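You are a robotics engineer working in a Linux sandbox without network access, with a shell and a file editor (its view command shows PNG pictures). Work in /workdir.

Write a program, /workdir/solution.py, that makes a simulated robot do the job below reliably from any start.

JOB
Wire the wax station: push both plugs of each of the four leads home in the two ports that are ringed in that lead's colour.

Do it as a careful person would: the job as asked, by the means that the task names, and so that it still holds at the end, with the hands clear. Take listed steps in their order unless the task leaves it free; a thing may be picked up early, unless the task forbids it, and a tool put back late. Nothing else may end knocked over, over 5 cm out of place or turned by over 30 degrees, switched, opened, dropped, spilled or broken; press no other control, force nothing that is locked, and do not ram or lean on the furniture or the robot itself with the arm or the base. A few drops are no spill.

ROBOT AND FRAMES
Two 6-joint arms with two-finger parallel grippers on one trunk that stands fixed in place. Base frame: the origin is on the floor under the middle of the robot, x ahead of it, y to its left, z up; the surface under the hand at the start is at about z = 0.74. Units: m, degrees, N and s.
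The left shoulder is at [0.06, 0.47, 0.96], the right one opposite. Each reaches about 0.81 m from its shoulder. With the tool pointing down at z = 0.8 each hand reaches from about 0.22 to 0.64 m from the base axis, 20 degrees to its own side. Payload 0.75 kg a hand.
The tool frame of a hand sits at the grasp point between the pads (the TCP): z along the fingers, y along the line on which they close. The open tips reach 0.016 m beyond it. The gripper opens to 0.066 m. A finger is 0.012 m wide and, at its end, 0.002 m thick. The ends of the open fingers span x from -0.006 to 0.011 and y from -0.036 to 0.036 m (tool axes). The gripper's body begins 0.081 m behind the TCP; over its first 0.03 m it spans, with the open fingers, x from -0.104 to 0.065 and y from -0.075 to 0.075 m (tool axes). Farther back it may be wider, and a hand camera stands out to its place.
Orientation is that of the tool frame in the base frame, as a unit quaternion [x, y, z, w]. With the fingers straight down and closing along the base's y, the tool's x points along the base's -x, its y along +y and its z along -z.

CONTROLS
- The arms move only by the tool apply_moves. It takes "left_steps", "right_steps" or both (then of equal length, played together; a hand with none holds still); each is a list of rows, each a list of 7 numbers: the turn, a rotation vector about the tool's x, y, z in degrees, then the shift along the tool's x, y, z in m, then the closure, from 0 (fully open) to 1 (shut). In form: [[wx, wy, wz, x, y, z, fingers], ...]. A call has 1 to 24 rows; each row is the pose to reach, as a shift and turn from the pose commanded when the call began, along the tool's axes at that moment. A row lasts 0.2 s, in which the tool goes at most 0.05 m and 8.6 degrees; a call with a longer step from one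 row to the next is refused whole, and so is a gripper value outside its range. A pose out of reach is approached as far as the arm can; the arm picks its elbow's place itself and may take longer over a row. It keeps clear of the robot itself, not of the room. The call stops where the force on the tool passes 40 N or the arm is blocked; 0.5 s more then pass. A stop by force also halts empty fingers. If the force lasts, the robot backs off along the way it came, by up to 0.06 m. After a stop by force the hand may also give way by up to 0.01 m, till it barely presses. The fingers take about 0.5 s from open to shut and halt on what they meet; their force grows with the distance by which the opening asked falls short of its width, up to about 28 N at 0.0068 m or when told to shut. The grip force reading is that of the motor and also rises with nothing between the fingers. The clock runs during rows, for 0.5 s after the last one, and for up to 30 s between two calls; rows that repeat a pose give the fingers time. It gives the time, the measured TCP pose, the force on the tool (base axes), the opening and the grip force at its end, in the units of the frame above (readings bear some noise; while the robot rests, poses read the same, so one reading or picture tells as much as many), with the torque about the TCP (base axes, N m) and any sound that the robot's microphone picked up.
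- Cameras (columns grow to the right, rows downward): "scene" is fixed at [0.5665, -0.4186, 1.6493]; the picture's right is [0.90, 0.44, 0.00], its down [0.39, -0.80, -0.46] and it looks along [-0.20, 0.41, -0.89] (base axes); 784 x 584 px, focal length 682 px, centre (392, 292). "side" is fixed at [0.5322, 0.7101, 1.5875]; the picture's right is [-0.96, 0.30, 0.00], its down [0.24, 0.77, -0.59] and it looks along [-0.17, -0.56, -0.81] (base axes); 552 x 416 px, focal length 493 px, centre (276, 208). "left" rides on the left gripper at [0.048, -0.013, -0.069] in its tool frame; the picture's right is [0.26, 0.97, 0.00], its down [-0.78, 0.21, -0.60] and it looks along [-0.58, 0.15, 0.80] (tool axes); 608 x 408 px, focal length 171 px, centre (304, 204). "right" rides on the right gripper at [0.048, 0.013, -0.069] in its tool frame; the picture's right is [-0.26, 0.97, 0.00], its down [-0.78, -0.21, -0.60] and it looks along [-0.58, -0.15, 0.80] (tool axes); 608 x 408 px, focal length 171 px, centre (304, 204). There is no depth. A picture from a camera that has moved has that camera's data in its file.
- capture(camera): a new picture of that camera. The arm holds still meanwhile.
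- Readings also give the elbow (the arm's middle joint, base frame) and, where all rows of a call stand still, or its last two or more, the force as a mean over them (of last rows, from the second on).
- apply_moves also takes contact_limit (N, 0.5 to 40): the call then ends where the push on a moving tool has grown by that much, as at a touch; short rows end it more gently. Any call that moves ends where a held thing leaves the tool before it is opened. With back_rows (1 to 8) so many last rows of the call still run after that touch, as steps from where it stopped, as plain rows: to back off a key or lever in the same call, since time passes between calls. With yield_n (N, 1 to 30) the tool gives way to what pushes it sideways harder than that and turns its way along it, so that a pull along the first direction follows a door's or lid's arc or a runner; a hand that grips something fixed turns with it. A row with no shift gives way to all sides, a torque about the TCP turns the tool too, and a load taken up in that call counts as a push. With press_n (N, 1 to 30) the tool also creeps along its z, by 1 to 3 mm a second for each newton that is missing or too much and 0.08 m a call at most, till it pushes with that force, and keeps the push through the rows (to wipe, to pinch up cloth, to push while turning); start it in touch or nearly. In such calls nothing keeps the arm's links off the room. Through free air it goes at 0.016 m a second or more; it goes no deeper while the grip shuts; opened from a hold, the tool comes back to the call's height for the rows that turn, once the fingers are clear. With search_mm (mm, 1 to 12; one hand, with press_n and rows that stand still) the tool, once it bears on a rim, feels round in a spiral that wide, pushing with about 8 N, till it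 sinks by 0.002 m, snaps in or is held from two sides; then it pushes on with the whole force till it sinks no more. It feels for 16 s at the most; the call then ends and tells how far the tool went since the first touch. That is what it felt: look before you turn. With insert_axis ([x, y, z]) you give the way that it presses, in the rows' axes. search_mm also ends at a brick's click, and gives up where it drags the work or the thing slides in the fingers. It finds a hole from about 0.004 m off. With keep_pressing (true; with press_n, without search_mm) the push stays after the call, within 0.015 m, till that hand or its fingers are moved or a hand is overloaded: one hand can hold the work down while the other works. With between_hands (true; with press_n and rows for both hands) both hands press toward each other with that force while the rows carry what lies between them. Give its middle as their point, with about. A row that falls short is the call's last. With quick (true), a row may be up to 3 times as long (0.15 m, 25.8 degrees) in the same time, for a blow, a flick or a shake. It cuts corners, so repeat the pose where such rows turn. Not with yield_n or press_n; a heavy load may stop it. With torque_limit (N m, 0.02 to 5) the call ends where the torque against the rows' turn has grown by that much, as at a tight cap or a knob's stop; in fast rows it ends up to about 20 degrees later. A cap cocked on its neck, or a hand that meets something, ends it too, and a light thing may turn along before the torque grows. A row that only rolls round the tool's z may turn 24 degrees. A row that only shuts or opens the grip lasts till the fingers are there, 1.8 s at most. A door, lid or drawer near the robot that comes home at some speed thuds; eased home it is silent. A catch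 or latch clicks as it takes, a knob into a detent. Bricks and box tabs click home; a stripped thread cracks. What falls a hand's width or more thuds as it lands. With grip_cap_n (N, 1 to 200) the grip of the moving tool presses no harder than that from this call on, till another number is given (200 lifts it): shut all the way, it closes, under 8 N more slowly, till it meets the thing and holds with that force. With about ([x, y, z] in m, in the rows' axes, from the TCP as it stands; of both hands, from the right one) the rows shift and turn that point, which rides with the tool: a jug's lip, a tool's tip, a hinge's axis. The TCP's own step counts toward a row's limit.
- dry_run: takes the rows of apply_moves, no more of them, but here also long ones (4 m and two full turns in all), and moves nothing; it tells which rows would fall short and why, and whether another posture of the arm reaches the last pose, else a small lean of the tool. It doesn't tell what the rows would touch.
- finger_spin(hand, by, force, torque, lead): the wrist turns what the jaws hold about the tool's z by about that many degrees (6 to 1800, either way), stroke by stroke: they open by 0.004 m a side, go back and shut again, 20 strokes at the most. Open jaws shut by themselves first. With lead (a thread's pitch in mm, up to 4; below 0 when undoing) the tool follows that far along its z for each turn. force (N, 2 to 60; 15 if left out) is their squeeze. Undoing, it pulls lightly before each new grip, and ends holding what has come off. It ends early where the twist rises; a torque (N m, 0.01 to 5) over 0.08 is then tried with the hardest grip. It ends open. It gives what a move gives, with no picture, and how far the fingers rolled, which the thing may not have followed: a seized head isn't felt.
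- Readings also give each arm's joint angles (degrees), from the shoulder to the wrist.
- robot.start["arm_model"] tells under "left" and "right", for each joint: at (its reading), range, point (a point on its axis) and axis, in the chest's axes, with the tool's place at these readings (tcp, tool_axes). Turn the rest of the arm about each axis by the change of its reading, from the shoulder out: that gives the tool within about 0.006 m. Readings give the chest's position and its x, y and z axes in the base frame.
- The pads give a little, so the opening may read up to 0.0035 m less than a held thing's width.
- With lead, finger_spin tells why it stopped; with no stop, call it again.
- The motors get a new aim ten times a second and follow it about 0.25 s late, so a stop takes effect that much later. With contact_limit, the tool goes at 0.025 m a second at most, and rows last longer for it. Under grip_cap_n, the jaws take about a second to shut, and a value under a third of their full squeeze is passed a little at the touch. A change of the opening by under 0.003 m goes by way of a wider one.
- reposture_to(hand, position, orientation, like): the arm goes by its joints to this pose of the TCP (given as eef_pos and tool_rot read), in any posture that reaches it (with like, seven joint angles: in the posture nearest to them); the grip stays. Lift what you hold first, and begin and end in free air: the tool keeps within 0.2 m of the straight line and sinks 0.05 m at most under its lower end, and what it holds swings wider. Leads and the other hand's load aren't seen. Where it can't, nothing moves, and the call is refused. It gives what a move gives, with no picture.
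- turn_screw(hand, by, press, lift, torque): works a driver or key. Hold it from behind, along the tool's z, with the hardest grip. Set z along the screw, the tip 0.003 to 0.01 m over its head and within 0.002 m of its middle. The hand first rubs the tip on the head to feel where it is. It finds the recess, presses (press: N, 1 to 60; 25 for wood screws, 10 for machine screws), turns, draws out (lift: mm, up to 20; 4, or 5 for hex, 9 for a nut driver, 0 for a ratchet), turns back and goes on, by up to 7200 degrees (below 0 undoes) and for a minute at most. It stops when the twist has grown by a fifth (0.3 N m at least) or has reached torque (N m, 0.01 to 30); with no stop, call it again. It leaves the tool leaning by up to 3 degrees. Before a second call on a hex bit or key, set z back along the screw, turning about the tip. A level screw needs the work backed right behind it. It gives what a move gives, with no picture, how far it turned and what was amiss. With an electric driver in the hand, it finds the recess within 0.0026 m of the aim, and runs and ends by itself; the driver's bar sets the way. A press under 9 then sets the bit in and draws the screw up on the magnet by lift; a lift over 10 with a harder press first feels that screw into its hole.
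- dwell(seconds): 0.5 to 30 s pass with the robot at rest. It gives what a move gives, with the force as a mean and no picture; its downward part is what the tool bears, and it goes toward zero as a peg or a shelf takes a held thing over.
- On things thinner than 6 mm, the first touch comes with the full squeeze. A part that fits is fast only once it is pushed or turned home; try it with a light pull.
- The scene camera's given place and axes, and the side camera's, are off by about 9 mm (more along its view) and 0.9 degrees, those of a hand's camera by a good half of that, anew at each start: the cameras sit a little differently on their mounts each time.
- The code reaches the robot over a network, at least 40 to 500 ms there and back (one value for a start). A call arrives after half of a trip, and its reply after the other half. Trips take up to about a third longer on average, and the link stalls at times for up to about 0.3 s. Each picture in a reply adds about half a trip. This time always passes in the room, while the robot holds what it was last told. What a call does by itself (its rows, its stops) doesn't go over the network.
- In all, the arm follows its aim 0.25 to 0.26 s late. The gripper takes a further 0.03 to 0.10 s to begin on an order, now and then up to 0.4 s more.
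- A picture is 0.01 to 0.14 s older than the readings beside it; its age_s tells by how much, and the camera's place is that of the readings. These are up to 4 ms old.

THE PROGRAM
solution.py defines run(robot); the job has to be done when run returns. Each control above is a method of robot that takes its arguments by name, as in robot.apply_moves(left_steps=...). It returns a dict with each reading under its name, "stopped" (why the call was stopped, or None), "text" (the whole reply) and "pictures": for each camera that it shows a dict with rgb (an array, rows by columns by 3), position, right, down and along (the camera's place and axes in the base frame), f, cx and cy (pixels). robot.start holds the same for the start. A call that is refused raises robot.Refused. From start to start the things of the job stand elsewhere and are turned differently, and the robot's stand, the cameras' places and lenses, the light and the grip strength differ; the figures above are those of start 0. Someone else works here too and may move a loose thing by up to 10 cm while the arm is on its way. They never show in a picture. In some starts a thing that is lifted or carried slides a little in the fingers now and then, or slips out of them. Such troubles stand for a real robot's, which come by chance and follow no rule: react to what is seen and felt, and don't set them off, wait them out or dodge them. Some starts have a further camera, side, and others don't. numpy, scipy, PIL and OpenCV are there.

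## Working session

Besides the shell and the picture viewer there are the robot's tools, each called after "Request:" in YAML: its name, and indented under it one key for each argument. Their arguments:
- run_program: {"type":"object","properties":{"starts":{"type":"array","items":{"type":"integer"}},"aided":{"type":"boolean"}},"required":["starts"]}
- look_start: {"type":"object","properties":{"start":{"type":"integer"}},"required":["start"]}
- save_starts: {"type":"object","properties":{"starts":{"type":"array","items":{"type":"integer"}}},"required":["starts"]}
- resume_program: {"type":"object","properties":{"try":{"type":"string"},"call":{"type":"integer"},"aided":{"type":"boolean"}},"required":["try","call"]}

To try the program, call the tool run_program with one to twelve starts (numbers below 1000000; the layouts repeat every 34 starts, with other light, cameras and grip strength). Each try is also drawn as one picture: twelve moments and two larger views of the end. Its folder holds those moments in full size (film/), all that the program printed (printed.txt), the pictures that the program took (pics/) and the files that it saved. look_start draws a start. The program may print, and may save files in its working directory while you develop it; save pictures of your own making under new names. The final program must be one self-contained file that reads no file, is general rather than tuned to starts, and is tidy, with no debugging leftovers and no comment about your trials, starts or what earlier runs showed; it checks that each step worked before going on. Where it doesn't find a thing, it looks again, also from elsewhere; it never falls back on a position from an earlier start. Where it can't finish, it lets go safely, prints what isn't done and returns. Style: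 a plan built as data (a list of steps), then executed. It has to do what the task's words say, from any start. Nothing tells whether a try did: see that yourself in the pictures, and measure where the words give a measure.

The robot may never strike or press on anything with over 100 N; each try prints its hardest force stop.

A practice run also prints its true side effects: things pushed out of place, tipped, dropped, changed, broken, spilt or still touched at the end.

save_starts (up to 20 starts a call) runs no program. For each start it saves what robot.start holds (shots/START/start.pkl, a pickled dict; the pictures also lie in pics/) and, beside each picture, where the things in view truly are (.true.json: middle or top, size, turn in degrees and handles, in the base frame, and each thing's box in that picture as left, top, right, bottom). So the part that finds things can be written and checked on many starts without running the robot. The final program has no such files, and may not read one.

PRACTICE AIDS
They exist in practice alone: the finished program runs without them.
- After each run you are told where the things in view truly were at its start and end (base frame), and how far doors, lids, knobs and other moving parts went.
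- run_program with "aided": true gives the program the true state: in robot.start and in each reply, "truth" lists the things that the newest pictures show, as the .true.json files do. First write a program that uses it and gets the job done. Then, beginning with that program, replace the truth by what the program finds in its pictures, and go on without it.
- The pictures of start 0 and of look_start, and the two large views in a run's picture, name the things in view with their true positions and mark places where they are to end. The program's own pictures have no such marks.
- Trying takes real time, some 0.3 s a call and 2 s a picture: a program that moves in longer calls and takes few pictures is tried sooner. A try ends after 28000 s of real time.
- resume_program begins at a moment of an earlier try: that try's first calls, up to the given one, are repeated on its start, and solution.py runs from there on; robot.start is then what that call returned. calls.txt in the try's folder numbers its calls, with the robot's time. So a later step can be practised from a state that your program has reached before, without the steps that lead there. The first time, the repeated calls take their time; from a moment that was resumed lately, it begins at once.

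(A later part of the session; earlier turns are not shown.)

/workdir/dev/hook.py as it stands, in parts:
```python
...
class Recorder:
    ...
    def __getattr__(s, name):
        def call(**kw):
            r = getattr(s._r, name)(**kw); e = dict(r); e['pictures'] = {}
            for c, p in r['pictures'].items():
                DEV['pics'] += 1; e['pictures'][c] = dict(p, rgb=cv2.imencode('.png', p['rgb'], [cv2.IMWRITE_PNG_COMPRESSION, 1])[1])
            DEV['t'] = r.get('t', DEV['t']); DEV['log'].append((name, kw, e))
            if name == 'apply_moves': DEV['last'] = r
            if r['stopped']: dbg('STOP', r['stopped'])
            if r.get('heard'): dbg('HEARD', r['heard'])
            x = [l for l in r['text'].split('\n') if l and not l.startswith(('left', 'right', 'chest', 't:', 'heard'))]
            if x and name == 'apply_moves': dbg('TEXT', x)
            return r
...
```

View /workdir/runs/011_start0/film.png

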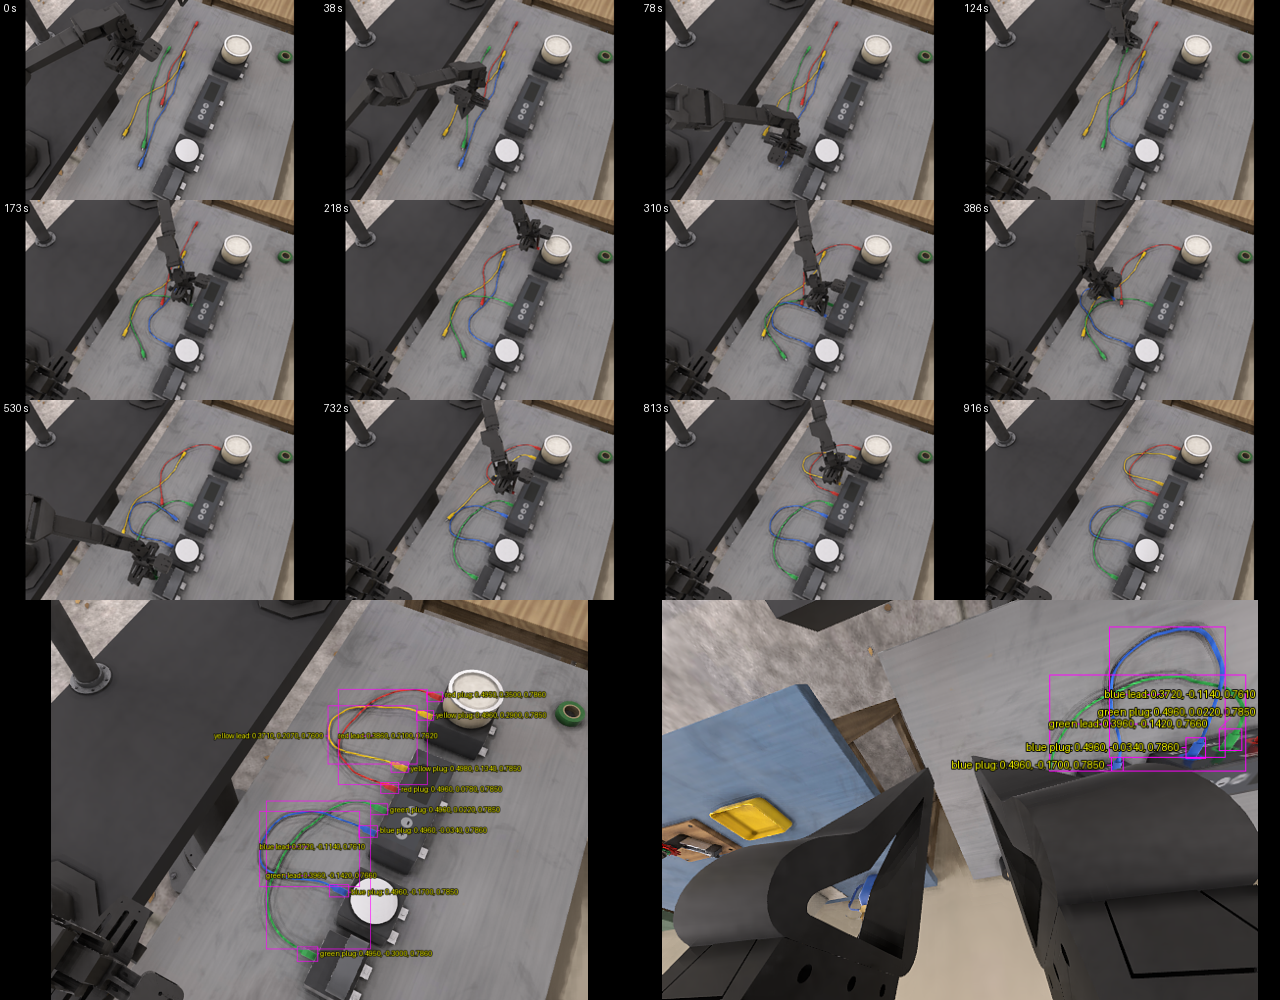

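```bash
cd /workdir; sed -i "s/'t:', 'heard'/'t:', 'heard', 'stop'/" dev/hook.py; grep -v TEXT runs/011_start0/dbg.txt | cut -c1-150 | sed -n 156,420p
```

```text
[164 t=285 p=33]   feed 0.0 [-14.6  -1.2   0.2] F [-6.1, 7.9, 1.9]
[165 t=286 p=33]   feed 0.0 [-12.9  -0.3  -0.3] F [-5.6, 8.0, 2.2]
[166 t=288 p=33]   feed 0.0 [-9.2 -0.7 -0.4] F [-6.5, 6.4, 2.2]
[167 t=289 p=33]   feed 0.0 [-7.6 -0.9  0. ] F [-10.1, 11.1, 4.7]
[168 t=290 p=33]   feed 4.0 [-6.7 -0.8  0.3] F [-5.8, 2.7, 0.6]
[169 t=291 p=33]   feed 8.0 [-6.1 -0.6  0.3] F [-7.3, 0.8, -0.5]
[170 t=292 p=33]   feed 12.0 [-5.2 -0.4  0.7] F [-10.0, 0.6, -2.2]
[171 t=294 p=33]   feed 16.0 [-4.4 -0.4  0.8] F [-11.7, -1.6, -1.6]
[172 t=295 p=33]   feed 20.0 [-1.7  0.4  1.6] F [-14.3, -2.1, -3.3]
[173 t=296 p=33] STOP stopped in row 3 (left hand): the arm was blocked; the commanded pose is now the measured one
[173 t=296 p=33] HEARD snap
[173 t=296 p=33] ** The push failed: the left arm stopped in row 3 (left hand): the arm was blocked; the commanded pose is now the measured one.
[174 t=297 p=33]   feed -0.0 [-0.9  0.3  1.6] F [14.7, -16.2, -6.6]
[175 t=298 p=33]   feed -0.0 [-2.5  0.4  1.9] F [13.9, -16.3, -7.3]
[176 t=300 p=33] HEARD pop
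[176 t=300 p=33]   feed -6.0 [-30.4 -14.8  -1.6] F [4.5, -5.9, -1.2]
[177 t=301 p=33]   went left [462. -25. 799.] off [ 1.   5.2 -5.6]
[178 t=301 p=34]   fit [-0.4 -0.1 -0.4] pitch 0.5 yaw 0.2 share 0.82
[178 t=301 p=34]   ring [0. 0. 0.]
[180 t=306 p=34]   settled [-0.8 -0.2  0.2] sag [-0.3  0.2 -0.6  0.6  0.5 -0.8] q [-53.  50.  71.  24.  24. -78.]
[181 t=307 p=34]   feed 0.0 [-15.   -0.7   1.3] F [-5.5, 6.2, 1.0]
[182 t=308 p=34]   feed 0.0 [-12.4  -1.3   1.8] F [-7.1, 7.4, 2.2]
[183 t=309 p=34]   feed 0.0 [-8.9 -0.4  1.4] F [-6.9, 10.3, 3.0]
[184 t=310 p=34]   feed 0.0 [-7.5 -0.4  1.4] F [-9.7, 10.9, 3.9]
[185 t=312 p=34]   feed 4.0 [-7.  -0.1  1.6] F [-8.6, 6.6, 1.4]
[186 t=313 p=34]   feed 8.0 [-5.7 -0.1  1.3] F [-10.8, 6.1, 0.8]
[187 t=314 p=34]   feed 12.0 [-5.1 -0.   1.7] F [-13.7, 4.8, 0.4]
[188 t=315 p=34]   feed 16.0 [-3.8  0.1  1.6] F [-14.6, 2.3, 0.4]
[189 t=316 p=34] HEARD snap
[189 t=316 p=34]   feed 20.0 [-0.7  0.4  1.9] F [-13.9, -1.2, -4.4]
[190 t=318 p=34] STOP stopped in row 3 (left hand): the arm was blocked; the commanded pose is now the measured one
[190 t=318 p=34] ** The push failed: the left arm stopped in row 3 (left hand): the arm was blocked; the commanded pose is now the measured one.
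[191 t=319 p=34]   feed -0.0 [-1.4 -0.1  1.8] F [15.0, -15.2, -6.8]
[192 t=320 p=34]   feed -0.0 [-3.9  0.3  1.8] F [14.2, -17.3, -7.4]
[193 t=321 p=34] HEARD pop
[193 t=321 p=34]   feed -6.0 [-32.2 -12.1  -6.7] F [4.9, -7.5, -3.2]
[194 t=323 p=34]   went left [463. -25. 799.] off [ 0.4  4.1 -5.3]
[195 t=323 p=35]   fit [-0.5 -0.2 -0.4] pitch -0.8 yaw 0.1 share 0.86
[195 t=323 p=35]   ring [0. 0. 0.]
[197 t=327 p=35]   settled [-0.7 -0.3  0.4] sag [-0.3  0.  -0.3  0.4  0.4 -0.3] q [-54.  50.  71.  28.  23. -82.]
[198 t=328 p=35]   feed 0.0 [-12.9   0.6  -1.1] F [-4.7, 7.2, 1.1]
[199 t=330 p=35]   feed 0.0 [-11.4  -0.5  -1.9] F [-3.9, 4.8, 1.4]
[200 t=331 p=35]   feed 0.0 [-9.2 -0.9 -1.2] F [-5.8, 8.0, 2.6]
[201 t=332 p=35]   feed 0.0 [-9.2 -2.5 -2.1] F [-8.3, 8.4, 3.6]
[202 t=333 p=35]   feed 4.0 [-9.1 -2.8 -1.9] F [-0.2, -3.9, -0.1]
[203 t=334 p=35]   feed 8.0 [-9.  -2.7 -2. ] F [-3.5, -5.9, -0.4]
[204 t=335 p=35]   feed 12.0 [-8.7 -2.8 -2. ] F [-8.8, -4.6, 0.3]
[205 t=336 p=35]   feed 16.0 [-8.7 -3.2 -2.3] F [-13.3, -2.7, 1.1]
[206 t=338 p=35]   feed 20.0 [-8.7 -2.7 -2. ] F [-17.4, -1.6, -1.1]
[207 t=339 p=35] STOP stopped in row 3 (left hand): the arm was blocked; the commanded pose is now the measured one
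[207 t=339 p=35] ** The push failed: the left arm stopped in row 3 (left hand): the arm was blocked; the commanded pose is now the measured one.
[208 t=340 p=35]   feed -0.0 [-16.8  -1.   -7.6] F [6.0, -7.8, -4.4]
[209 t=342 p=35]   went left [462. -25. 799.] off [ 0.1  1.8 -4.2]
[210 t=342 p=36]   fit [-0.5 -0.2 -0.4] pitch -0.7 yaw 0.2 share 0.87
[210 t=342 p=36]   ring [0. 0. 0.]
[213 t=348 p=36]   settled [-0.3 -0.8 -0.1] sag [-0.3 -0.  -0.1  0.3 -0.1 -0.5] q [-54.  50.  72.  29.  23. -82.]
[214 t=350 p=36]   feed 0.0 [-13.9   2.6  -0.5] F [-5.7, 7.7, 1.5]
[215 t=351 p=36]   feed 0.0 [-12.    1.8  -0. ] F [-4.7, 6.1, 2.0]
[216 t=352 p=36]   feed 0.0 [-9.2  1.1  0.2] F [-6.6, 7.2, 2.8]
[217 t=353 p=36]   feed 0.0 [-8.5 -0.3  0.9] F [-7.6, 8.6, 4.8]
[218 t=354 p=36]   feed 4.0 [-7.6 -0.1  1.1] F [-4.3, 0.5, 0.9]
[219 t=356 p=36]   feed 8.0 [-7.1  0.   1.1] F [-6.5, 0.3, -0.9]
[220 t=357 p=36]   feed 12.0 [-6.3  0.1  1.3] F [-10.0, -0.7, -1.1]
[221 t=358 p=36]   feed 16.0 [-5.1  0.   1.4] F [-12.6, -0.7, -1.1]
[222 t=359 p=36]   feed 20.0 [-4.5  0.4  1.5] F [-16.3, 0.6, -2.2]
[223 t=360 p=36] STOP stopped in row 3 (left hand): the arm was blocked; the commanded pose is now the measured one
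[223 t=360 p=36] HEARD snap
[223 t=360 p=36] ** The push failed: the left arm stopped in row 3 (left hand): the arm was blocked; the commanded pose is now the measured one.
[224 t=361 p=36]   feed -0.0 [-3.2  0.8  2.8] F [16.0, -15.6, -8.1]
[225 t=363 p=36]   feed -0.0 [-4.4  1.5  4.8] F [14.6, -14.0, -7.7]
[226 t=364 p=36] HEARD pop
[226 t=364 p=36]   feed -6.0 [-35.1 -13.8   0. ] F [4.7, -6.5, -3.0]
[227 t=365 p=36]   went left [463. -25. 799.] off [-0.7  3.8 -3. ]
[228 t=365 p=37]   fit [ 0.7 -0.1  0.2] pitch -0.7 yaw 0.2 share 0.54
[228 t=365 p=37]   ring [0. 0. 0.]
[230 t=370 p=37]   settled [ 0.4 -0.3 -0.1] sag [-0.1 -0.1  0.1  0.4 -0.5 -0.3] q [-54.  50.  71.  28.  24. -82.]
[231 t=371 p=37]   feed 0.0 [-13.8  -1.6   0. ] F [-5.8, 8.3, 1.6]
[232 t=372 p=37]   feed 0.0 [-10.9  -1.8   0. ] F [-5.5, 7.2, 2.8]
[233 t=374 p=37]   feed 0.0 [-8.8 -2.1 -1. ] F [-7.1, 7.7, 2.3]
[234 t=375 p=37]   feed 0.0 [-8.9 -3.1 -1.8] F [-7.4, 7.3, 2.7]
[235 t=376 p=37]   feed 4.0 [-8.9 -3.7 -1.9] F [-0.3, -4.7, 0.6]
[236 t=377 p=37]   feed 8.0 [-8.8 -3.3 -2.3] F [-5.6, -3.2, -0.4]
[237 t=378 p=37]   feed 12.0 [-8.6 -3.3 -2.3] F [-6.0, -5.5, 0.8]
[238 t=379 p=37]   feed 16.0 [-8.7 -3.2 -2.2] F [-11.4, -4.5, -2.0]
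[239 t=380 p=37]   feed 20.0 [-7.4 -1.2 -2.5] F [-15.4, -3.6, 0.7]
[240 t=382 p=37] STOP stopped in row 3 (left hand): the arm was blocked; the commanded pose is now the measured one
[240 t=382 p=37] ** The push failed: the left arm stopped in row 3 (left hand): the arm was blocked; the commanded pose is now the measured one.
[241 t=383 p=37]   feed -0.0 [-15.7  -0.2  -8.2] F [6.5, -8.0, -3.7]
[241 t=383 p=37] ** Step 'seat' failed: the plug does not go in.
[242 t=386 p=37]   went left [334. -20. 792.] off [ 1.8  4.5 -1.5]
[243 t=387 p=37]   down [ 4.7 -1.6  4.4] F [-3.7, 8.4, 5.1]
[246 t=391 p=37] PLAN review | y[356, 282, 748]95? r[381, -1, 749]-78? y[311, -193, 749]-87? g[402, -202, 748]-73? b[340, -20, 749]0?
[247 t=395 p=37]   went left [372.  13. 861.] off [-1.6 -0.  -1.6]
[248 t=395 p=38] PLAN begin hover grasp lift seat let_go inspect | r[378, -2, 749]-62 y[305, -196, 750]-74 b[342, -20, 750]-12 y[356, 282, 748]95? g[4
[248 t=395 p=38] MOVE cost 0.41 b[342, -20, 750]-12 port y -0.030 hold [-1.4  0.  14.3] tilt 30 roll 0 gap 0.024 seat 10 tail None crowd 0.00
[248 t=395 p=38] ** Blue plug, right hand: seat it.
[250 t=405 p=38]   went right [334. -18. 794.] off [ 1.2  3.3 -1. ]
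[251 t=405 p=39]   fit [1.4 0.4 2.6] pitch 1.7 yaw 0.1 share 0.96
[254 t=412 p=39]   settled [ 0.2 -0.7 -0.3] sag [-0.2 -0.3  0.2 -0.   0.1  0. ] q [ 69.  47.  79. -38.  57. 105.]
[255 t=413 p=39]   down [ 0.5 -0.6 -1.3] F [-2.5, -7.3, 3.2]
[256 t=414 p=39]   gap 11.8
[258 t=418 p=39]   went right [459. -32. 800.] off [ 1.2 -2.2 -3.2]
[259 t=418 p=40]   fit [ 0.7 -0.8  2.9] pitch 5.3 yaw -0.1 share 0.74
[259 t=418 p=40]   ring [ 0.  -0.   0.1]
[261 t=423 p=40]   settled [-1.  -0.4 -0.3] sag [ 0.  -0.4  0.1 -0.9 -0.3  0.8] q [ 51.  47.  73. -22.  40.  69.]
[262 t=424 p=40]   feed 0.0 [-15.4  -0.    0.5] F [-5.7, -7.2, 1.7]
[263 t=425 p=40]   feed 0.0 [-12.4   0.   -0.1] F [-5.8, -6.5, 1.7]
[264 t=426 p=40]   feed 0.0 [-8.3 -0.7  0.1] F [-7.0, -7.2, 0.6]
[265 t=428 p=40]   feed 0.0 [-5.9 -0.1 -0.7] F [-5.2, -6.4, 1.3]
[266 t=429 p=40]   feed 4.0 [-5.6 -0.1 -0.6] F [-7.2, -4.9, -1.5]
[267 t=430 p=40]   feed 8.0 [-4.2 -0.4 -0.5] F [-9.9, -3.4, -1.0]
[268 t=431 p=40]   feed 12.0 [-2.4 -0.9  1.1] F [-15.5, -6.3, -0.5]
[269 t=432 p=40]   feed 16.0 [-1.4 -0.7  1.5] F [-19.7, -7.2, 0.1]
[270 t=434 p=40]   feed 20.0 [-0.7 -0.4  1.5] F [-24.7, -8.3, 0.8]
[271 t=435 p=40]   feed 24.0 [ 2.  -0.5  2.3] F [-26.8, -7.7, 1.5]
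[272 t=436 p=40] STOP stopped in row 3 (right hand): the arm was blocked; the commanded pose is now the measured one
[272 t=436 p=40] ** The push failed: the right arm stopped in row 3 (right hand): the arm was blocked; the commanded pose is now the measured one.
[273 t=437 p=40]   feed -0.0 [ 3.1 -1.7  2.6] F [15.2, 14.6, -5.6]
[274 t=438 p=40]   feed -0.0 [-4.7 -1.8  0.8] F [4.9, 5.8, -3.5]
[275 t=439 p=40]   feed -6.0 [-29.1   9.1  -9. ] F [6.7, 7.6, -3.0]
[276 t=441 p=40]   went right [459. -31. 798.] off [-0.8 -2.8 -4. ]
[277 t=441 p=41]   fit [-1.8 -0.6  0.5] pitch -1.6 yaw 0.2 share 0.54
[277 t=441 p=41]   ring [ 0.  -0.3  0. ]
[279 t=446 p=41]   settled [-1.1  0.2  0.3] sag [-0.  -0.  -0.3 -0.2  0.2 -0.2] q [ 53.  46.  77. -35.  36.  83.]
[280 t=447 p=41]   feed 0.0 [-14.3  -0.3   1.8] F [-5.7, -6.2, 1.6]
[281 t=448 p=41]   feed 0.0 [-11.7   0.7   2.1] F [-5.0, -7.3, 0.1]
[282 t=449 p=41]   feed 0.0 [-8.6  0.2  1.3] F [-6.6, -6.6, 1.1]
[283 t=450 p=41]   feed 0.0 [-5.  -0.4  1.8] F [-5.1, -5.5, 1.3]
[284 t=451 p=41]   feed 4.0 [-4.1 -0.4  2.5] F [-8.7, -5.6, 1.1]
[285 t=453 p=41]   feed 8.0 [-4.  -0.4  2.5] F [-10.2, -3.3, 0.4]
[286 t=454 p=41]   feed 12.0 [-3.9 -0.1  2.4] F [-12.8, -1.1, 1.2]
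[287 t=455 p=41]   feed 16.0 [-3.8  0.1  2.3] F [-16.4, 0.0, 1.2]
[288 t=456 p=41]   feed 20.0 [-3.8  0.4  2.3] F [-20.0, -3.1, -0.4]
[289 t=457 p=41]   feed 24.0 [-3.6  0.4  2.3] F [-27.0, -6.8, 1.4]
[290 t=458 p=41] STOP stopped in row 3 (right hand): the arm was blocked; the commanded pose is now the measured one
[290 t=458 p=41] ** The push failed: the right arm stopped in row 3 (right hand): the arm was blocked; the commanded pose is now the measured one.
[291 t=460 p=41]   feed -0.0 [-12.1  -0.5  -2. ] F [6.3, 7.3, -3.6]
[292 t=461 p=41]   feed -0.0 [-20.   -0.8  -5.9] F [5.8, 7.6, -3.8]
[293 t=462 p=41]   went right [461. -31. 799.] off [ 0.  -0.2 -2.1]
[294 t=462 p=42]   fit [-1.6 -0.5  0.5] pitch -1.1 yaw 0.1 share 0.40
[294 t=462 p=42]   ring [ 0.  -0.4  0. ]
[296 t=467 p=42]   settled [ 0.4 -0.6 -0.4] sag [ 0.1 -0.1 -0.2  0.1  0.2  0.1] q [ 53.  46.  76. -35.  36.  82.]
[297 t=468 p=42]   feed 0.0 [-14.7  -0.2  -2.1] F [-6.1, -7.7, 1.7]
[298 t=469 p=42]   feed 0.0 [-11.4  -0.5  -2.4] F [-6.3, -6.7, 1.9]
[299 t=470 p=42]   feed 0.0 [-8.7  0.4 -2.3] F [-5.6, -6.2, 1.4]
[300 t=472 p=42]   feed 0.0 [-5.5  0.1 -1.9] F [-5.3, -6.1, 2.2]
[301 t=473 p=42]   feed 4.0 [-2.6 -1.8 -2. ] F [-5.9, -4.0, -0.3]
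[302 t=474 p=42]   feed 8.0 [-1.4 -0.2 -0.8] F [-9.7, -4.1, 0.3]
[303 t=475 p=42]   feed 12.0 [-0.  -0.2 -1. ] F [-13.6, -6.2, -0.7]
[304 t=476 p=42]   feed 16.0 [ 0.6  0.1 -0.9] F [-17.1, -4.2, -1.7]
[305 t=477 p=42]   feed 20.0 [ 1.3  0.1 -1.1] F [-21.2, -6.0, -1.1]
[306 t=478 p=42]   feed 24.0 [ 2.1  0.5 -1. ] F [-25.5, -6.1, -0.9]
[307 t=480 p=42] STOP stopped in row 3 (right hand): the arm was blocked; the commanded pose is now the measured one
[307 t=480 p=42] HEARD snap
[307 t=480 p=42] ** The push failed: the right arm stopped in row 3 (right hand): the arm was blocked; the commanded pose is now the measured one.
[308 t=481 p=42]   feed -0.0 [ 4.6 -0.7 -0.9] F [15.8, 14.0, -9.2]
[309 t=482 p=42]   feed -0.0 [ 4.4 -0.4 -0.7] F [16.8, 15.7, -6.6]
[310 t=483 p=42]   feed -6.0 [ 2.9 -0.7 -0.5] F [16.0, 9.2, -4.9]
[311 t=484 p=42] HEARD pop
[311 t=484 p=42]   feed -12.0 [-39.8  26.4  -8.3] F [4.0, 6.3, -1.9]
[312 t=486 p=42]   went right [461. -31. 799.] off [-2.1 -2.9 -3.8]
[313 t=486 p=43]   fit [-2.  -0.5  0.4] pitch -2.0 yaw 0.3 share 0.35
[313 t=486 p=43] ** Step 'seat' failed: the plug does not lie well in the fingers.
[314 t=488 p=43]   went right [433. -39. 792.] off [2.9 4.2 2.9]
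[315 t=490 p=43]   down [3.1 4.9 4.6] F [0.8, 0.7, 2.0]
[318 t=494 p=43] PLAN review | r[378, -2, 749]-62? y[305, -196, 750]-74? y[356, 282, 748]95? g[402, -202, 748]-73? b[440, -40, 749]0?
[319 t=498 p=43]   went right [472. -73. 861.] off [-3.4  1.4 -0.9]
[320 t=498 p=44] PLAN begin hover grasp lift seat let_go inspect | r[380, -1, 749]-61 g[425, -248, 749]-27 b[441, -35, 748]-23 y[305, -196, 750]-74? y
[320 t=498 p=44] MOVE cost -2.72 g[425, -248, 749]-27 port y -0.296 hold [ 1.2  0.  12.8] tilt 30 roll 0 gap 0.024 seat -10 tail None crowd 0.00
[320 t=498 p=44] ** Green plug, right hand: seat it.
[321 t=504 p=44]   went right [ 420. -246.  792.] off [0.6 1.9 3.1]
[322 t=504 p=45]   fit [-1.1  0.2  0.4] pitch 0.2 yaw 1.0 share 0.95
[324 t=508 p=45]   settled [ 0.6 -0.2  0.2] sag [ 0.2 -0.2  0.4  0.1  0.6 -0.3] q [ 45.  30. 114. -52.  38. 116.]
[325 t=510 p=45]   down [ 1.  -0.4  2.2] F [-7.1, -5.2, 9.1]
[326 t=511 p=45]   gap 11.8
[328 t=515 p=45]   went right [ 465. -294.  799.] off [-4.6  0.2 -3.3]
[329 t=515 p=46]   fit [-1.7  0.2 -0.4] pitch 0.4 yaw -0.1 share 0.61
[329 t=515 p=46]   ring [ 0.  -0.   0.4]
[330 t=517 p=46]   settled [-0.7  0.5  0.3] sag [ 0.  -0.2  0.1 -0.5  0.6  0. ] q [ 33.  27. 114. -55.  30.  78.]
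[331 t=519 p=46]   feed 0.0 [-14.2  -0.8  -0.2] F [-4.9, -2.6, 2.3]
[332 t=520 p=46]   feed 0.0 [-11.6   0.2  -0.5] F [-5.0, -2.3, 0.6]
[333 t=521 p=46]   feed 0.0 [-9.2  0.6 -0.1] F [-6.8, -3.6, 3.5]
[334 t=522 p=46]   feed 0.0 [-8.   0.8 -0. ] F [-8.5, -3.4, 4.5]
[335 t=523 p=46]   feed 4.0 [-7.4  0.9 -0. ] F [-5.0, 0.4, -0.3]
[336 t=524 p=46]   feed 8.0 [-6.5  0.8 -0.1] F [-8.1, 0.6, -1.1]
[337 t=526 p=46]   feed 12.0 [-6.   0.7 -0. ] F [-11.2, -0.1, -1.7]
[338 t=527 p=46]   feed 16.0 [-5.4  0.8  0.4] F [-12.0, 0.9, -4.6]
[339 t=528 p=46]   feed 20.0 [-3.8  0.8  0.6] F [-14.6, 0.3, -3.6]
[340 t=529 p=46] HEARD snap
[340 t=529 p=46]   feed 24.0 [-1.7  0.9  1. ] F [-18.2, -0.3, -6.9]
[341 t=530 p=46]   feed 27.0 [-0.6  1.1  1.1] F [-22.8, 0.7, -3.0]
[345 t=535 p=47]   ring [-0.   0.   0.4]
[345 t=535 p=47]   fit [ 1.1 -0.3  0.1] pitch -0.4 yaw 0.6 share 0.72
[345 t=535 p=47] PLAN review | r[380, -1, 749]-61? b[441, -35, 748]-23? y[305, -196, 750]-74? y[356, 282, 748]95?
[346 t=539 p=47]   went right [452. -48. 868.] off [-2.3 -3.3 -0.5]
[347 t=539 p=48] PLAN begin hover grasp lift seat let_go inspect | b[461, -42, 748]-14 r[380, -1, 749]-61? y[305, -196, 750]-74? y[356, 282, 748]95?
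[347 t=539 p=48] MOVE cost -0.81 b[461, -42, 748]-14 port y -0.029 hold [ 1.7  0.  13.8] tilt 30 roll 8 gap 0.024 seat 10 tail None crowd 0.00
[347 t=539 p=48] ** Blue plug, right hand: seat it.
[348 t=544 p=48]   went right [455. -47. 793.] off [1.8 1.5 1.4]
[349 t=544 p=49]   fit [ 0.2 -0.6  1. ] pitch -2.1 yaw 0.1 share 0.96
[351 t=548 p=49]   settled [ 0.7  0.1 -0.6] sag [ 0.  -0.3  0.1  0.3  0.6 -0.4] q [ 55.  49.  75. -39.  45.  99.]
[352 t=550 p=49]   down [0.2 0.1 3.2] F [-5.7, -8.0, 5.8]
[353 t=551 p=49]   gap 12.0
[355 t=555 p=49]   went right [462. -32. 801.] off [-2.  -2.1 -1.5]
[356 t=555 p=50]   fit [-1.4 -0.   0.2] pitch -3.8 yaw -0.0 share 0.66
[356 t=555 p=50]   ring [ 0.  -0.1  0.2]
[359 t=562 p=50]   settled [ 1.   0.5 -0.1] sag [ 0.1 -0.  -0.2 -0.3  0.3  0.3] q [ 54.  46.  77. -41.  35.  87.]
[360 t=563 p=50]   feed 0.0 [-15.    0.   -0.2] F [-5.3, -7.1, 2.1]
[361 t=564 p=50]   feed 0.0 [-12.    0.4  -0.6] F [-5.8, -6.8, 2.3]
[362 t=565 p=50]   feed 0.0 [-9.   0.3 -0.1] F [-5.9, -7.4, 2.8]
[363 t=566 p=50]   feed 0.0 [-7.6  0.4 -0.1] F [-9.1, -9.2, 4.5]
[364 t=568 p=50]   feed 4.0 [-7.3  0.3  0. ] F [-6.0, -3.9, 0.7]
[365 t=569 p=50]   feed 8.0 [-7.1  0.3  0.1] F [-9.4, -3.3, -1.6]
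[366 t=570 p=50]   feed 12.0 [-5.5  0.4  0. ] F [-8.2, 1.7, -2.4]
[367 t=571 p=50]   feed 16.0 [-4.8  0.5 -0.1] F [-16.4, -4.0, -2.8]
[368 t=572 p=50]   feed 20.0 [-3.9  0.4 -0. ] F [-18.6, -3.0, -2.9]
[369 t=573 p=50] HEARD snap
[369 t=573 p=50]   feed 24.0 [-0.1  0.4  0.1] F [-19.0, 0.0, -5.5]
[370 t=575 p=50] STOP stopped in row 3 (right hand): the arm was blocked; the commanded pose is now the measured one
[370 t=575 p=50] ** The push failed: the right arm stopped in row 3 (right hand): the arm was blocked; the commanded pose is now the measured one.
[371 t=576 p=50]   feed -0.0 [-0.9 -0.2  0.1] F [14.7, 14.0, -6.8]
[372 t=577 p=50]   feed -0.0 [-2.  -0.4  0.1] F [15.3, 14.0, -6.4]
[373 t=578 p=50] HEARD pop
[373 t=578 p=50]   feed -6.0 [-21.1   9.7  -1.5] F [2.8, 5.2, -1.7]
[374 t=580 p=50]   went right [463. -32. 800.] off [-0.6 -1.3 -3.1]
[375 t=580 p=51]   fit [-1.1  0.1  0.3] pitch -2.4 yaw 1.1 share 0.58
[375 t=580 p=51]   ring [ 0.  -0.3 -0.1]
[377 t=584 p=51]   settled [-0.3  0.2  0.4] sag [ 0.1 -0.  -0.1 -0.4  0.2  0.6] q [ 53.  46.  76. -37.  37.  84.]
[378 t=586 p=51]   feed 0.0 [-14.7  -0.6   0.5] F [-6.5, -6.9, 1.5]
[379 t=587 p=51]   feed 0.0 [-11.4  -1.    0.7] F [-6.9, -6.6, 2.3]
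[380 t=588 p=51]   feed 0.0 [-8.2 -0.9 -0. ] F [-6.3, -7.2, 2.2]
[381 t=589 p=51]   feed 0.0 [-7.5  0.6  0.5] F [-7.4, -8.1, 2.5]
[382 t=590 p=51]   feed 4.0 [-7.1  0.5  0.6] F [-5.7, -1.3, 0.6]
[383 t=591 p=51]   feed 8.0 [-6.7  0.6  0.7] F [-9.2, -0.8, -1.8]
[384 t=592 p=51]   feed 12.0 [-5.4  0.5  0.8] F [-11.5, -2.5, -2.3]
[385 t=594 p=51]   feed 16.0 [-4.8  0.7  0.8] F [-13.4, 0.8, -3.1]
[386 t=595 p=51]   feed 20.0 [-3.9  0.7  0.6] F [-18.7, -1.8, -3.2]
[387 t=596 p=51] HEARD snap
[387 t=596 p=51]   feed 24.0 [-0.8  0.7  1.3] F [-18.4, -0.2, -4.6]
[388 t=597 p=51] STOP stopped in row 3 (right hand): the arm was blocked; the commanded pose is now the measured one
[388 t=597 p=51] ** The push failed: the right arm stopped in row 3 (right hand): the arm was blocked; the commanded pose is now the measured one.
[389 t=598 p=51]   feed -0.0 [-0.3 -0.2  1.3] F [14.0, 13.0, -6.7]
[390 t=599 p=51]   feed -0.0 [-0.4 -0.1  1.2] F [14.6, 13.3, -6.7]
[391 t=601 p=51]   feed -6.0 [-2.9 -0.3  1.3] F [15.7, 10.0, -4.6]
[392 t=602 p=51] HEARD pop
[392 t=602 p=51]   feed -12.0 [-45.4  25.1  -6.2] F [2.9, 4.8, -2.5]
[393 t=603 p=51]   went right [463. -32. 800.] off [ 0.  -0.4 -2.2]
[394 t=603 p=52]   fit [-1.5  0.   0.1] pitch -5.3 yaw 0.5 share 0.56
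[394 t=603 p=52]   ring [ 0.  -0.5 -0.7]
[397 t=610 p=52]   settled [-1.3  1.7  1.6] sag [ 0.   0.  -0.1 -0.1  0.2  0.1] q [ 54.  46.  78. -44.  35.  91.]
[398 t=611 p=52]   feed 0.0 [-14.3  -2.1  -3.6] F [-5.0, -6.6, 1.9]
[399 t=612 p=52]   feed 0.0 [-10.9  -1.3  -3.7] F [-5.6, -7.5, 2.0]
[400 t=614 p=52]   feed 0.0 [-9.5 -1.1 -3.9] F [-5.9, -6.4, 1.7]
[401 t=615 p=52]   feed 0.0 [-9.3  0.2 -5.1] F [-8.1, -6.1, 2.2]
[402 t=616 p=52]   feed 4.0 [-9.3  0.5 -5. ] F [-4.3, 0.6, 0.3]
[403 t=617 p=52]   feed 8.0 [-9.2  0.6 -5.1] F [-6.3, 3.5, 0.3]
[404 t=618 p=52]   feed 12.0 [-9.1  0.7 -5. ] F [-12.5, 0.4, 0.8]
[405 t=620 p=52]   feed 16.0 [-9.2  0.7 -4.8] F [-17.6, -3.6, 0.3]
[406 t=621 p=52]   feed 20.0 [-9.1  0.8 -4.8] F [-21.5, -2.3, 0.6]
[407 t=622 p=52]   feed 24.0 [-9.   1.  -4.8] F [-21.2, 1.4, 1.3]
[408 t=623 p=52] STOP stopped in row 3 (right hand): the arm was blocked; the commanded pose is now the measured one
[408 t=623 p=52] ** The push failed: the right arm stopped in row 3 (right hand): the arm was blocked; the commanded pose is now the measured one.
[409 t=624 p=52]   feed -0.0 [-17.5   0.7  -8.2] F [6.0, 7.1, -3.7]
[410 t=626 p=52]   went right [463. -32. 800.] off [ 0.5 -0.5 -3.4]
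[411 t=626 p=53]   fit [-1.   0.1 -0.1] pitch -4.2 yaw 0.3 share 0.60
```

```bash
cd /workdir; grep -v TEXT runs/011_start0/dbg.txt | cut -c1-150 | sed -n '500,$p' | grep -v "feed 0.0"
```

```text
[497 t=766 p=65]   gap 11.5
[499 t=771 p=65]   went right [300.  20. 796.] off [ 1.2  0.8 -2.8]
[500 t=773 p=65]   down [3.6 3.9 4.7] F [-0.7, 0.3, 2.1]
[503 t=777 p=65] PLAN review | y[300, 20, 749]-90?
[504 t=781 p=65]   went right [332.   7. 865.] off [-1.2 -0.7 -0.4]
[505 t=781 p=66] PLAN begin hover grasp lift seat let_go inspect | y[305, 18, 748]-64
[505 t=781 p=66] MOVE cost 0.05 y[305, 18, 748]-64 port y 0.139 hold [ 0.9  0.  12.2] tilt 22 roll 0 gap 0.024 seat 0 tail None crowd 0.00
[505 t=781 p=66] ** Yellow plug, left hand: seat it.
[507 t=791 p=66]   went left [304.  22. 792.] off [-3.1 -4.8 -1.5]
[508 t=791 p=67]   fit [-0.2  0.2 -0.2] pitch -1.1 yaw 0.2 share 0.97
[511 t=797 p=67]   settled [ 0.9  0.9 -0.1] sag [ 0.1 -0.1  0.1  0.2  0.1 -0.4] q [-61.  36.  99.  -4.  23.   9.]
[512 t=799 p=67]   down [ 1.6 -1.   3.2] F [-3.1, 5.3, 7.6]
[513 t=800 p=67]   gap 11.6
[515 t=805 p=67]   went left [462. 138. 800.] off [ 1.6  0.9 -0.6]
[516 t=805 p=68]   fit [-1.5 -0.1 -0.1] pitch 0.6 yaw 0.4 share 0.93
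[516 t=805 p=68]   ring [0. 0. 0.]
[517 t=808 p=68]   settled [-1.4  0.4  0.2] sag [-0.  -0.1  0.1  0.5  0.1 -0.2] q [-44.  38.  88.  22.  41. -57.]
[520 t=811 p=68]   feed 4.0 [-13.   -0.5  -3.1] F [-2.0, -2.5, 1.6]
[521 t=812 p=68]   feed 8.0 [-12.9  -0.5  -3. ] F [-7.1, -1.7, 1.7]
[522 t=814 p=68]   feed 12.0 [-12.8  -0.5  -3. ] F [-11.2, 0.3, -0.1]
[523 t=815 p=68]   feed 16.0 [-12.4  -0.5  -2.7] F [-15.6, -0.8, 0.7]
[524 t=816 p=68]   feed 20.0 [-12.3  -0.4  -2.6] F [-20.0, 0.9, 0.5]
[525 t=817 p=68]   feed 24.0 [-12.2  -0.3  -2.5] F [-22.6, 0.2, 0.0]
[526 t=818 p=68]   feed 28.0 [-12.   -0.3  -2.4] F [-27.7, 1.6, 0.0]
[527 t=818 p=69]   fit [-1.7 -0.1  0. ] pitch 0.6 yaw 0.5 share 0.94
[527 t=818 p=69]   ring [-0.   0.4  0.3]
[528 t=820 p=69]   feed -0.0 [-19.3   0.9  -6.5] F [5.9, -5.3, -4.0]
[529 t=822 p=69]   went left [464. 139. 800.] off [-0.4  0.2 -3.8]
[530 t=822 p=70]   fit [-1.6 -0.1 -0.1] pitch 0.6 yaw 0.5 share 0.95
[530 t=822 p=70]   ring [ 0.  -0.1 -0. ]
[532 t=826 p=70]   settled [ 0.4 -0.4 -0.3] sag [-0.2 -0.3  0.1  1.1  0.2 -1. ] q [-44.  38.  87.  21.  41. -57.]
[536 t=831 p=70]   feed 4.0 [-10.2  -0.8   0.8] F [-1.8, -0.3, -0.9]
[537 t=832 p=70]   feed 8.0 [-9.5 -0.6  0.9] F [-8.4, 0.9, -3.9]
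[538 t=833 p=70]   feed 12.0 [-8.6 -0.5  1. ] F [-10.3, 0.1, -4.0]
[539 t=834 p=70]   feed 16.0 [-5.7 -0.3  2.2] F [-9.8, -0.4, -4.5]
[540 t=836 p=70]   feed 20.0 [-4.3 -0.1  2.2] F [-19.2, 2.2, -2.6]
[541 t=837 p=70]   feed 24.0 [-3.2 -0.2  2.5] F [-23.8, 2.5, -2.9]
[542 t=838 p=70]   feed 28.0 [-2.8 -0.4  2.4] F [-26.0, 2.0, -4.1]
[543 t=838 p=71]   fit [-1.9 -0.1 -0.2] pitch -1.1 yaw -0.0 share 0.71
[543 t=838 p=71]   ring [-0.   0.1  0.1]
[544 t=840 p=71]   feed -0.0 [-3.3 -0.8  1.7] F [15.4, -10.7, -9.9]
[545 t=841 p=71]   feed -0.0 [-3.4 -0.7  1.5] F [16.2, -9.8, -8.6]
[546 t=842 p=71]   feed -6.0 [-21.6 -11.1  -0.4] F [5.0, -3.6, -2.6]
[547 t=844 p=71]   went left [464. 139. 800.] off [ 1.2 -0.6  1.9]
[548 t=844 p=72]   fit [-1.5 -0.1 -0.3] pitch -1.5 yaw -0.1 share 0.94
[548 t=844 p=72]   ring [ 0. -0.  0.]
[550 t=849 p=72]   settled [-0.7 -0.3 -0.6] sag [-0.1 -0.3  0.   0.7  0.1 -0.5] q [-45.  38.  89.  26.  39. -62.]
[554 t=854 p=72]   feed 4.0 [-12.7  -1.5  -2.6] F [-4.3, -0.7, 1.9]
[555 t=855 p=72]   feed 8.0 [-12.5  -1.5  -2.9] F [-9.5, -0.9, 1.6]
[556 t=856 p=72]   feed 12.0 [-12.6  -1.5  -2.8] F [-13.0, 0.6, -0.2]
[557 t=857 p=72]   feed 16.0 [-12.4  -1.5  -3. ] F [-14.7, -3.3, 0.6]
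[558 t=858 p=72]   feed 20.0 [-12.3  -1.4  -2.9] F [-17.3, -3.1, 0.6]
[559 t=860 p=72]   feed 24.0 [-12.1  -1.3  -2.7] F [-23.3, -0.7, 1.9]
[560 t=861 p=72]   feed 28.0 [-12.   -1.2  -2.7] F [-28.4, 1.4, 0.2]
[561 t=861 p=73]   fit [-1.6 -0.1 -0.3] pitch -0.7 yaw 0.0 share 0.93
[561 t=861 p=73]   ring [-0.   0.1  0.4]
[562 t=862 p=73]   feed -0.0 [-20.   -1.3  -2.9] F [6.2, -5.9, -3.1]
[563 t=864 p=73]   went left [464. 139. 800.] off [-2.   1.5 -2.1]
[564 t=864 p=74]   fit [-1.5 -0.1 -0.4] pitch -0.9 yaw -0.2 share 0.86
[564 t=864 p=74]   ring [0. 0. 0.]
[567 t=871 p=74]   settled [-0.4  0.3 -0.7] sag [-0.2 -0.3  0.2  1.1  0.1 -0.8] q [-45.  38.  89.  24.  39. -60.]
[571 t=876 p=74]   feed 4.0 [-9.3 -1.   1. ] F [-3.0, -2.3, -0.3]
[572 t=877 p=74]   feed 8.0 [-8.5 -0.9  1. ] F [-6.2, -1.0, -0.7]
[573 t=878 p=74]   feed 12.0 [-8.2 -0.6  1.1] F [-11.3, 1.7, -2.8]
[574 t=879 p=74]   feed 16.0 [-5.7 -0.4  1.7] F [-12.1, 0.2, -4.7]
[575 t=880 p=74]   feed 20.0 [-4.  -0.4  1.8] F [-18.5, 1.8, -3.5]
[576 t=881 p=74]   feed 24.0 [-2.9 -0.3  1.9] F [-23.4, 1.8, -2.5]
[577 t=882 p=74] HEARD snap
[577 t=882 p=74]   feed 28.0 [-0.2 -0.4  1.7] F [-21.2, -0.4, -5.8]
[578 t=884 p=74]   feed 31.0 [ 1.3 -0.2  1.6] F [-30.0, 2.1, -3.5]
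[582 t=888 p=75]   ring [ 0.  -0.3 -0. ]
[582 t=888 p=75]   fit [ 0.9 -0.1  0.1] pitch -0.1 yaw 0.2 share 0.73
[582 t=888 p=75] PLAN inspect |
[583 t=891 p=75]   went left [489. 343. 830.] off [ 3.8 -4.1  0.9]
[584 t=891 p=76]   ring [ 0.  -0.6 -0.2]
[584 t=891 p=76]   fit [0.8 0.3 0.2] pitch -0.7 yaw -0.6 share 0.65
[585 t=894 p=76]   went left [489. 287. 831.] off [-1.2  1.1  0. ]
[586 t=894 p=77]   ring [ 0.  -0.4 -0. ]
[586 t=894 p=77]   fit [-1.  -0.2  0. ] pitch 0.4 yaw 0.4 share 0.80
[587 t=897 p=77]   went left [491.  82. 832.] off [-0.5  1.8 -0.2]
[588 t=897 p=78]   ring [ 0.  -0.1 -0.2]
[588 t=897 p=78]   fit [0.7 0.  0.1] pitch -0.3 yaw -0.0 share 0.69
[589 t=900 p=78]   went left [492.  30. 832.] off [ 2.4  0.9 -0.1]
[590 t=900 p=79]   ring [ 0.  -0.1  0.2]
[590 t=900 p=79]   fit [0.5 0.1 0. ] pitch -0.0 yaw 0.0 share 0.69
[592 t=907 p=79]   went right [492. -33. 832.] off [-3.6  6.   0.8]
[593 t=907 p=80]   ring [ 0.  -0.2  0.3]
[593 t=907 p=80]   fit [ 1.2 -0.   0.1] pitch -0.5 yaw -0.1 share 0.75
[594 t=910 p=80]   went right [ 493. -166.  832.] off [-1.5  1.6 -0.1]
[595 t=910 p=81]   ring [ 0.  -0.2  0.4]
[595 t=910 p=81]   fit [ 0.4 -0.1  0.1] pitch 0.2 yaw 0.5 share 0.83
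[596 t=913 p=81]   went right [ 495. -292.  831.] off [-0.3  2.7 -1.3]
[597 t=913 p=82]   ring [-0.   0.   0.5]
[597 t=913 p=82]   fit [ 1.1 -0.3  0.1] pitch -0.6 yaw 0.7 share 0.76
[597 t=913 p=82] PLAN |
[598 t=916 p=82] ** Done: all eight plugs are home.
[598 t=916 p=82] END real 1355 cpu 72
```

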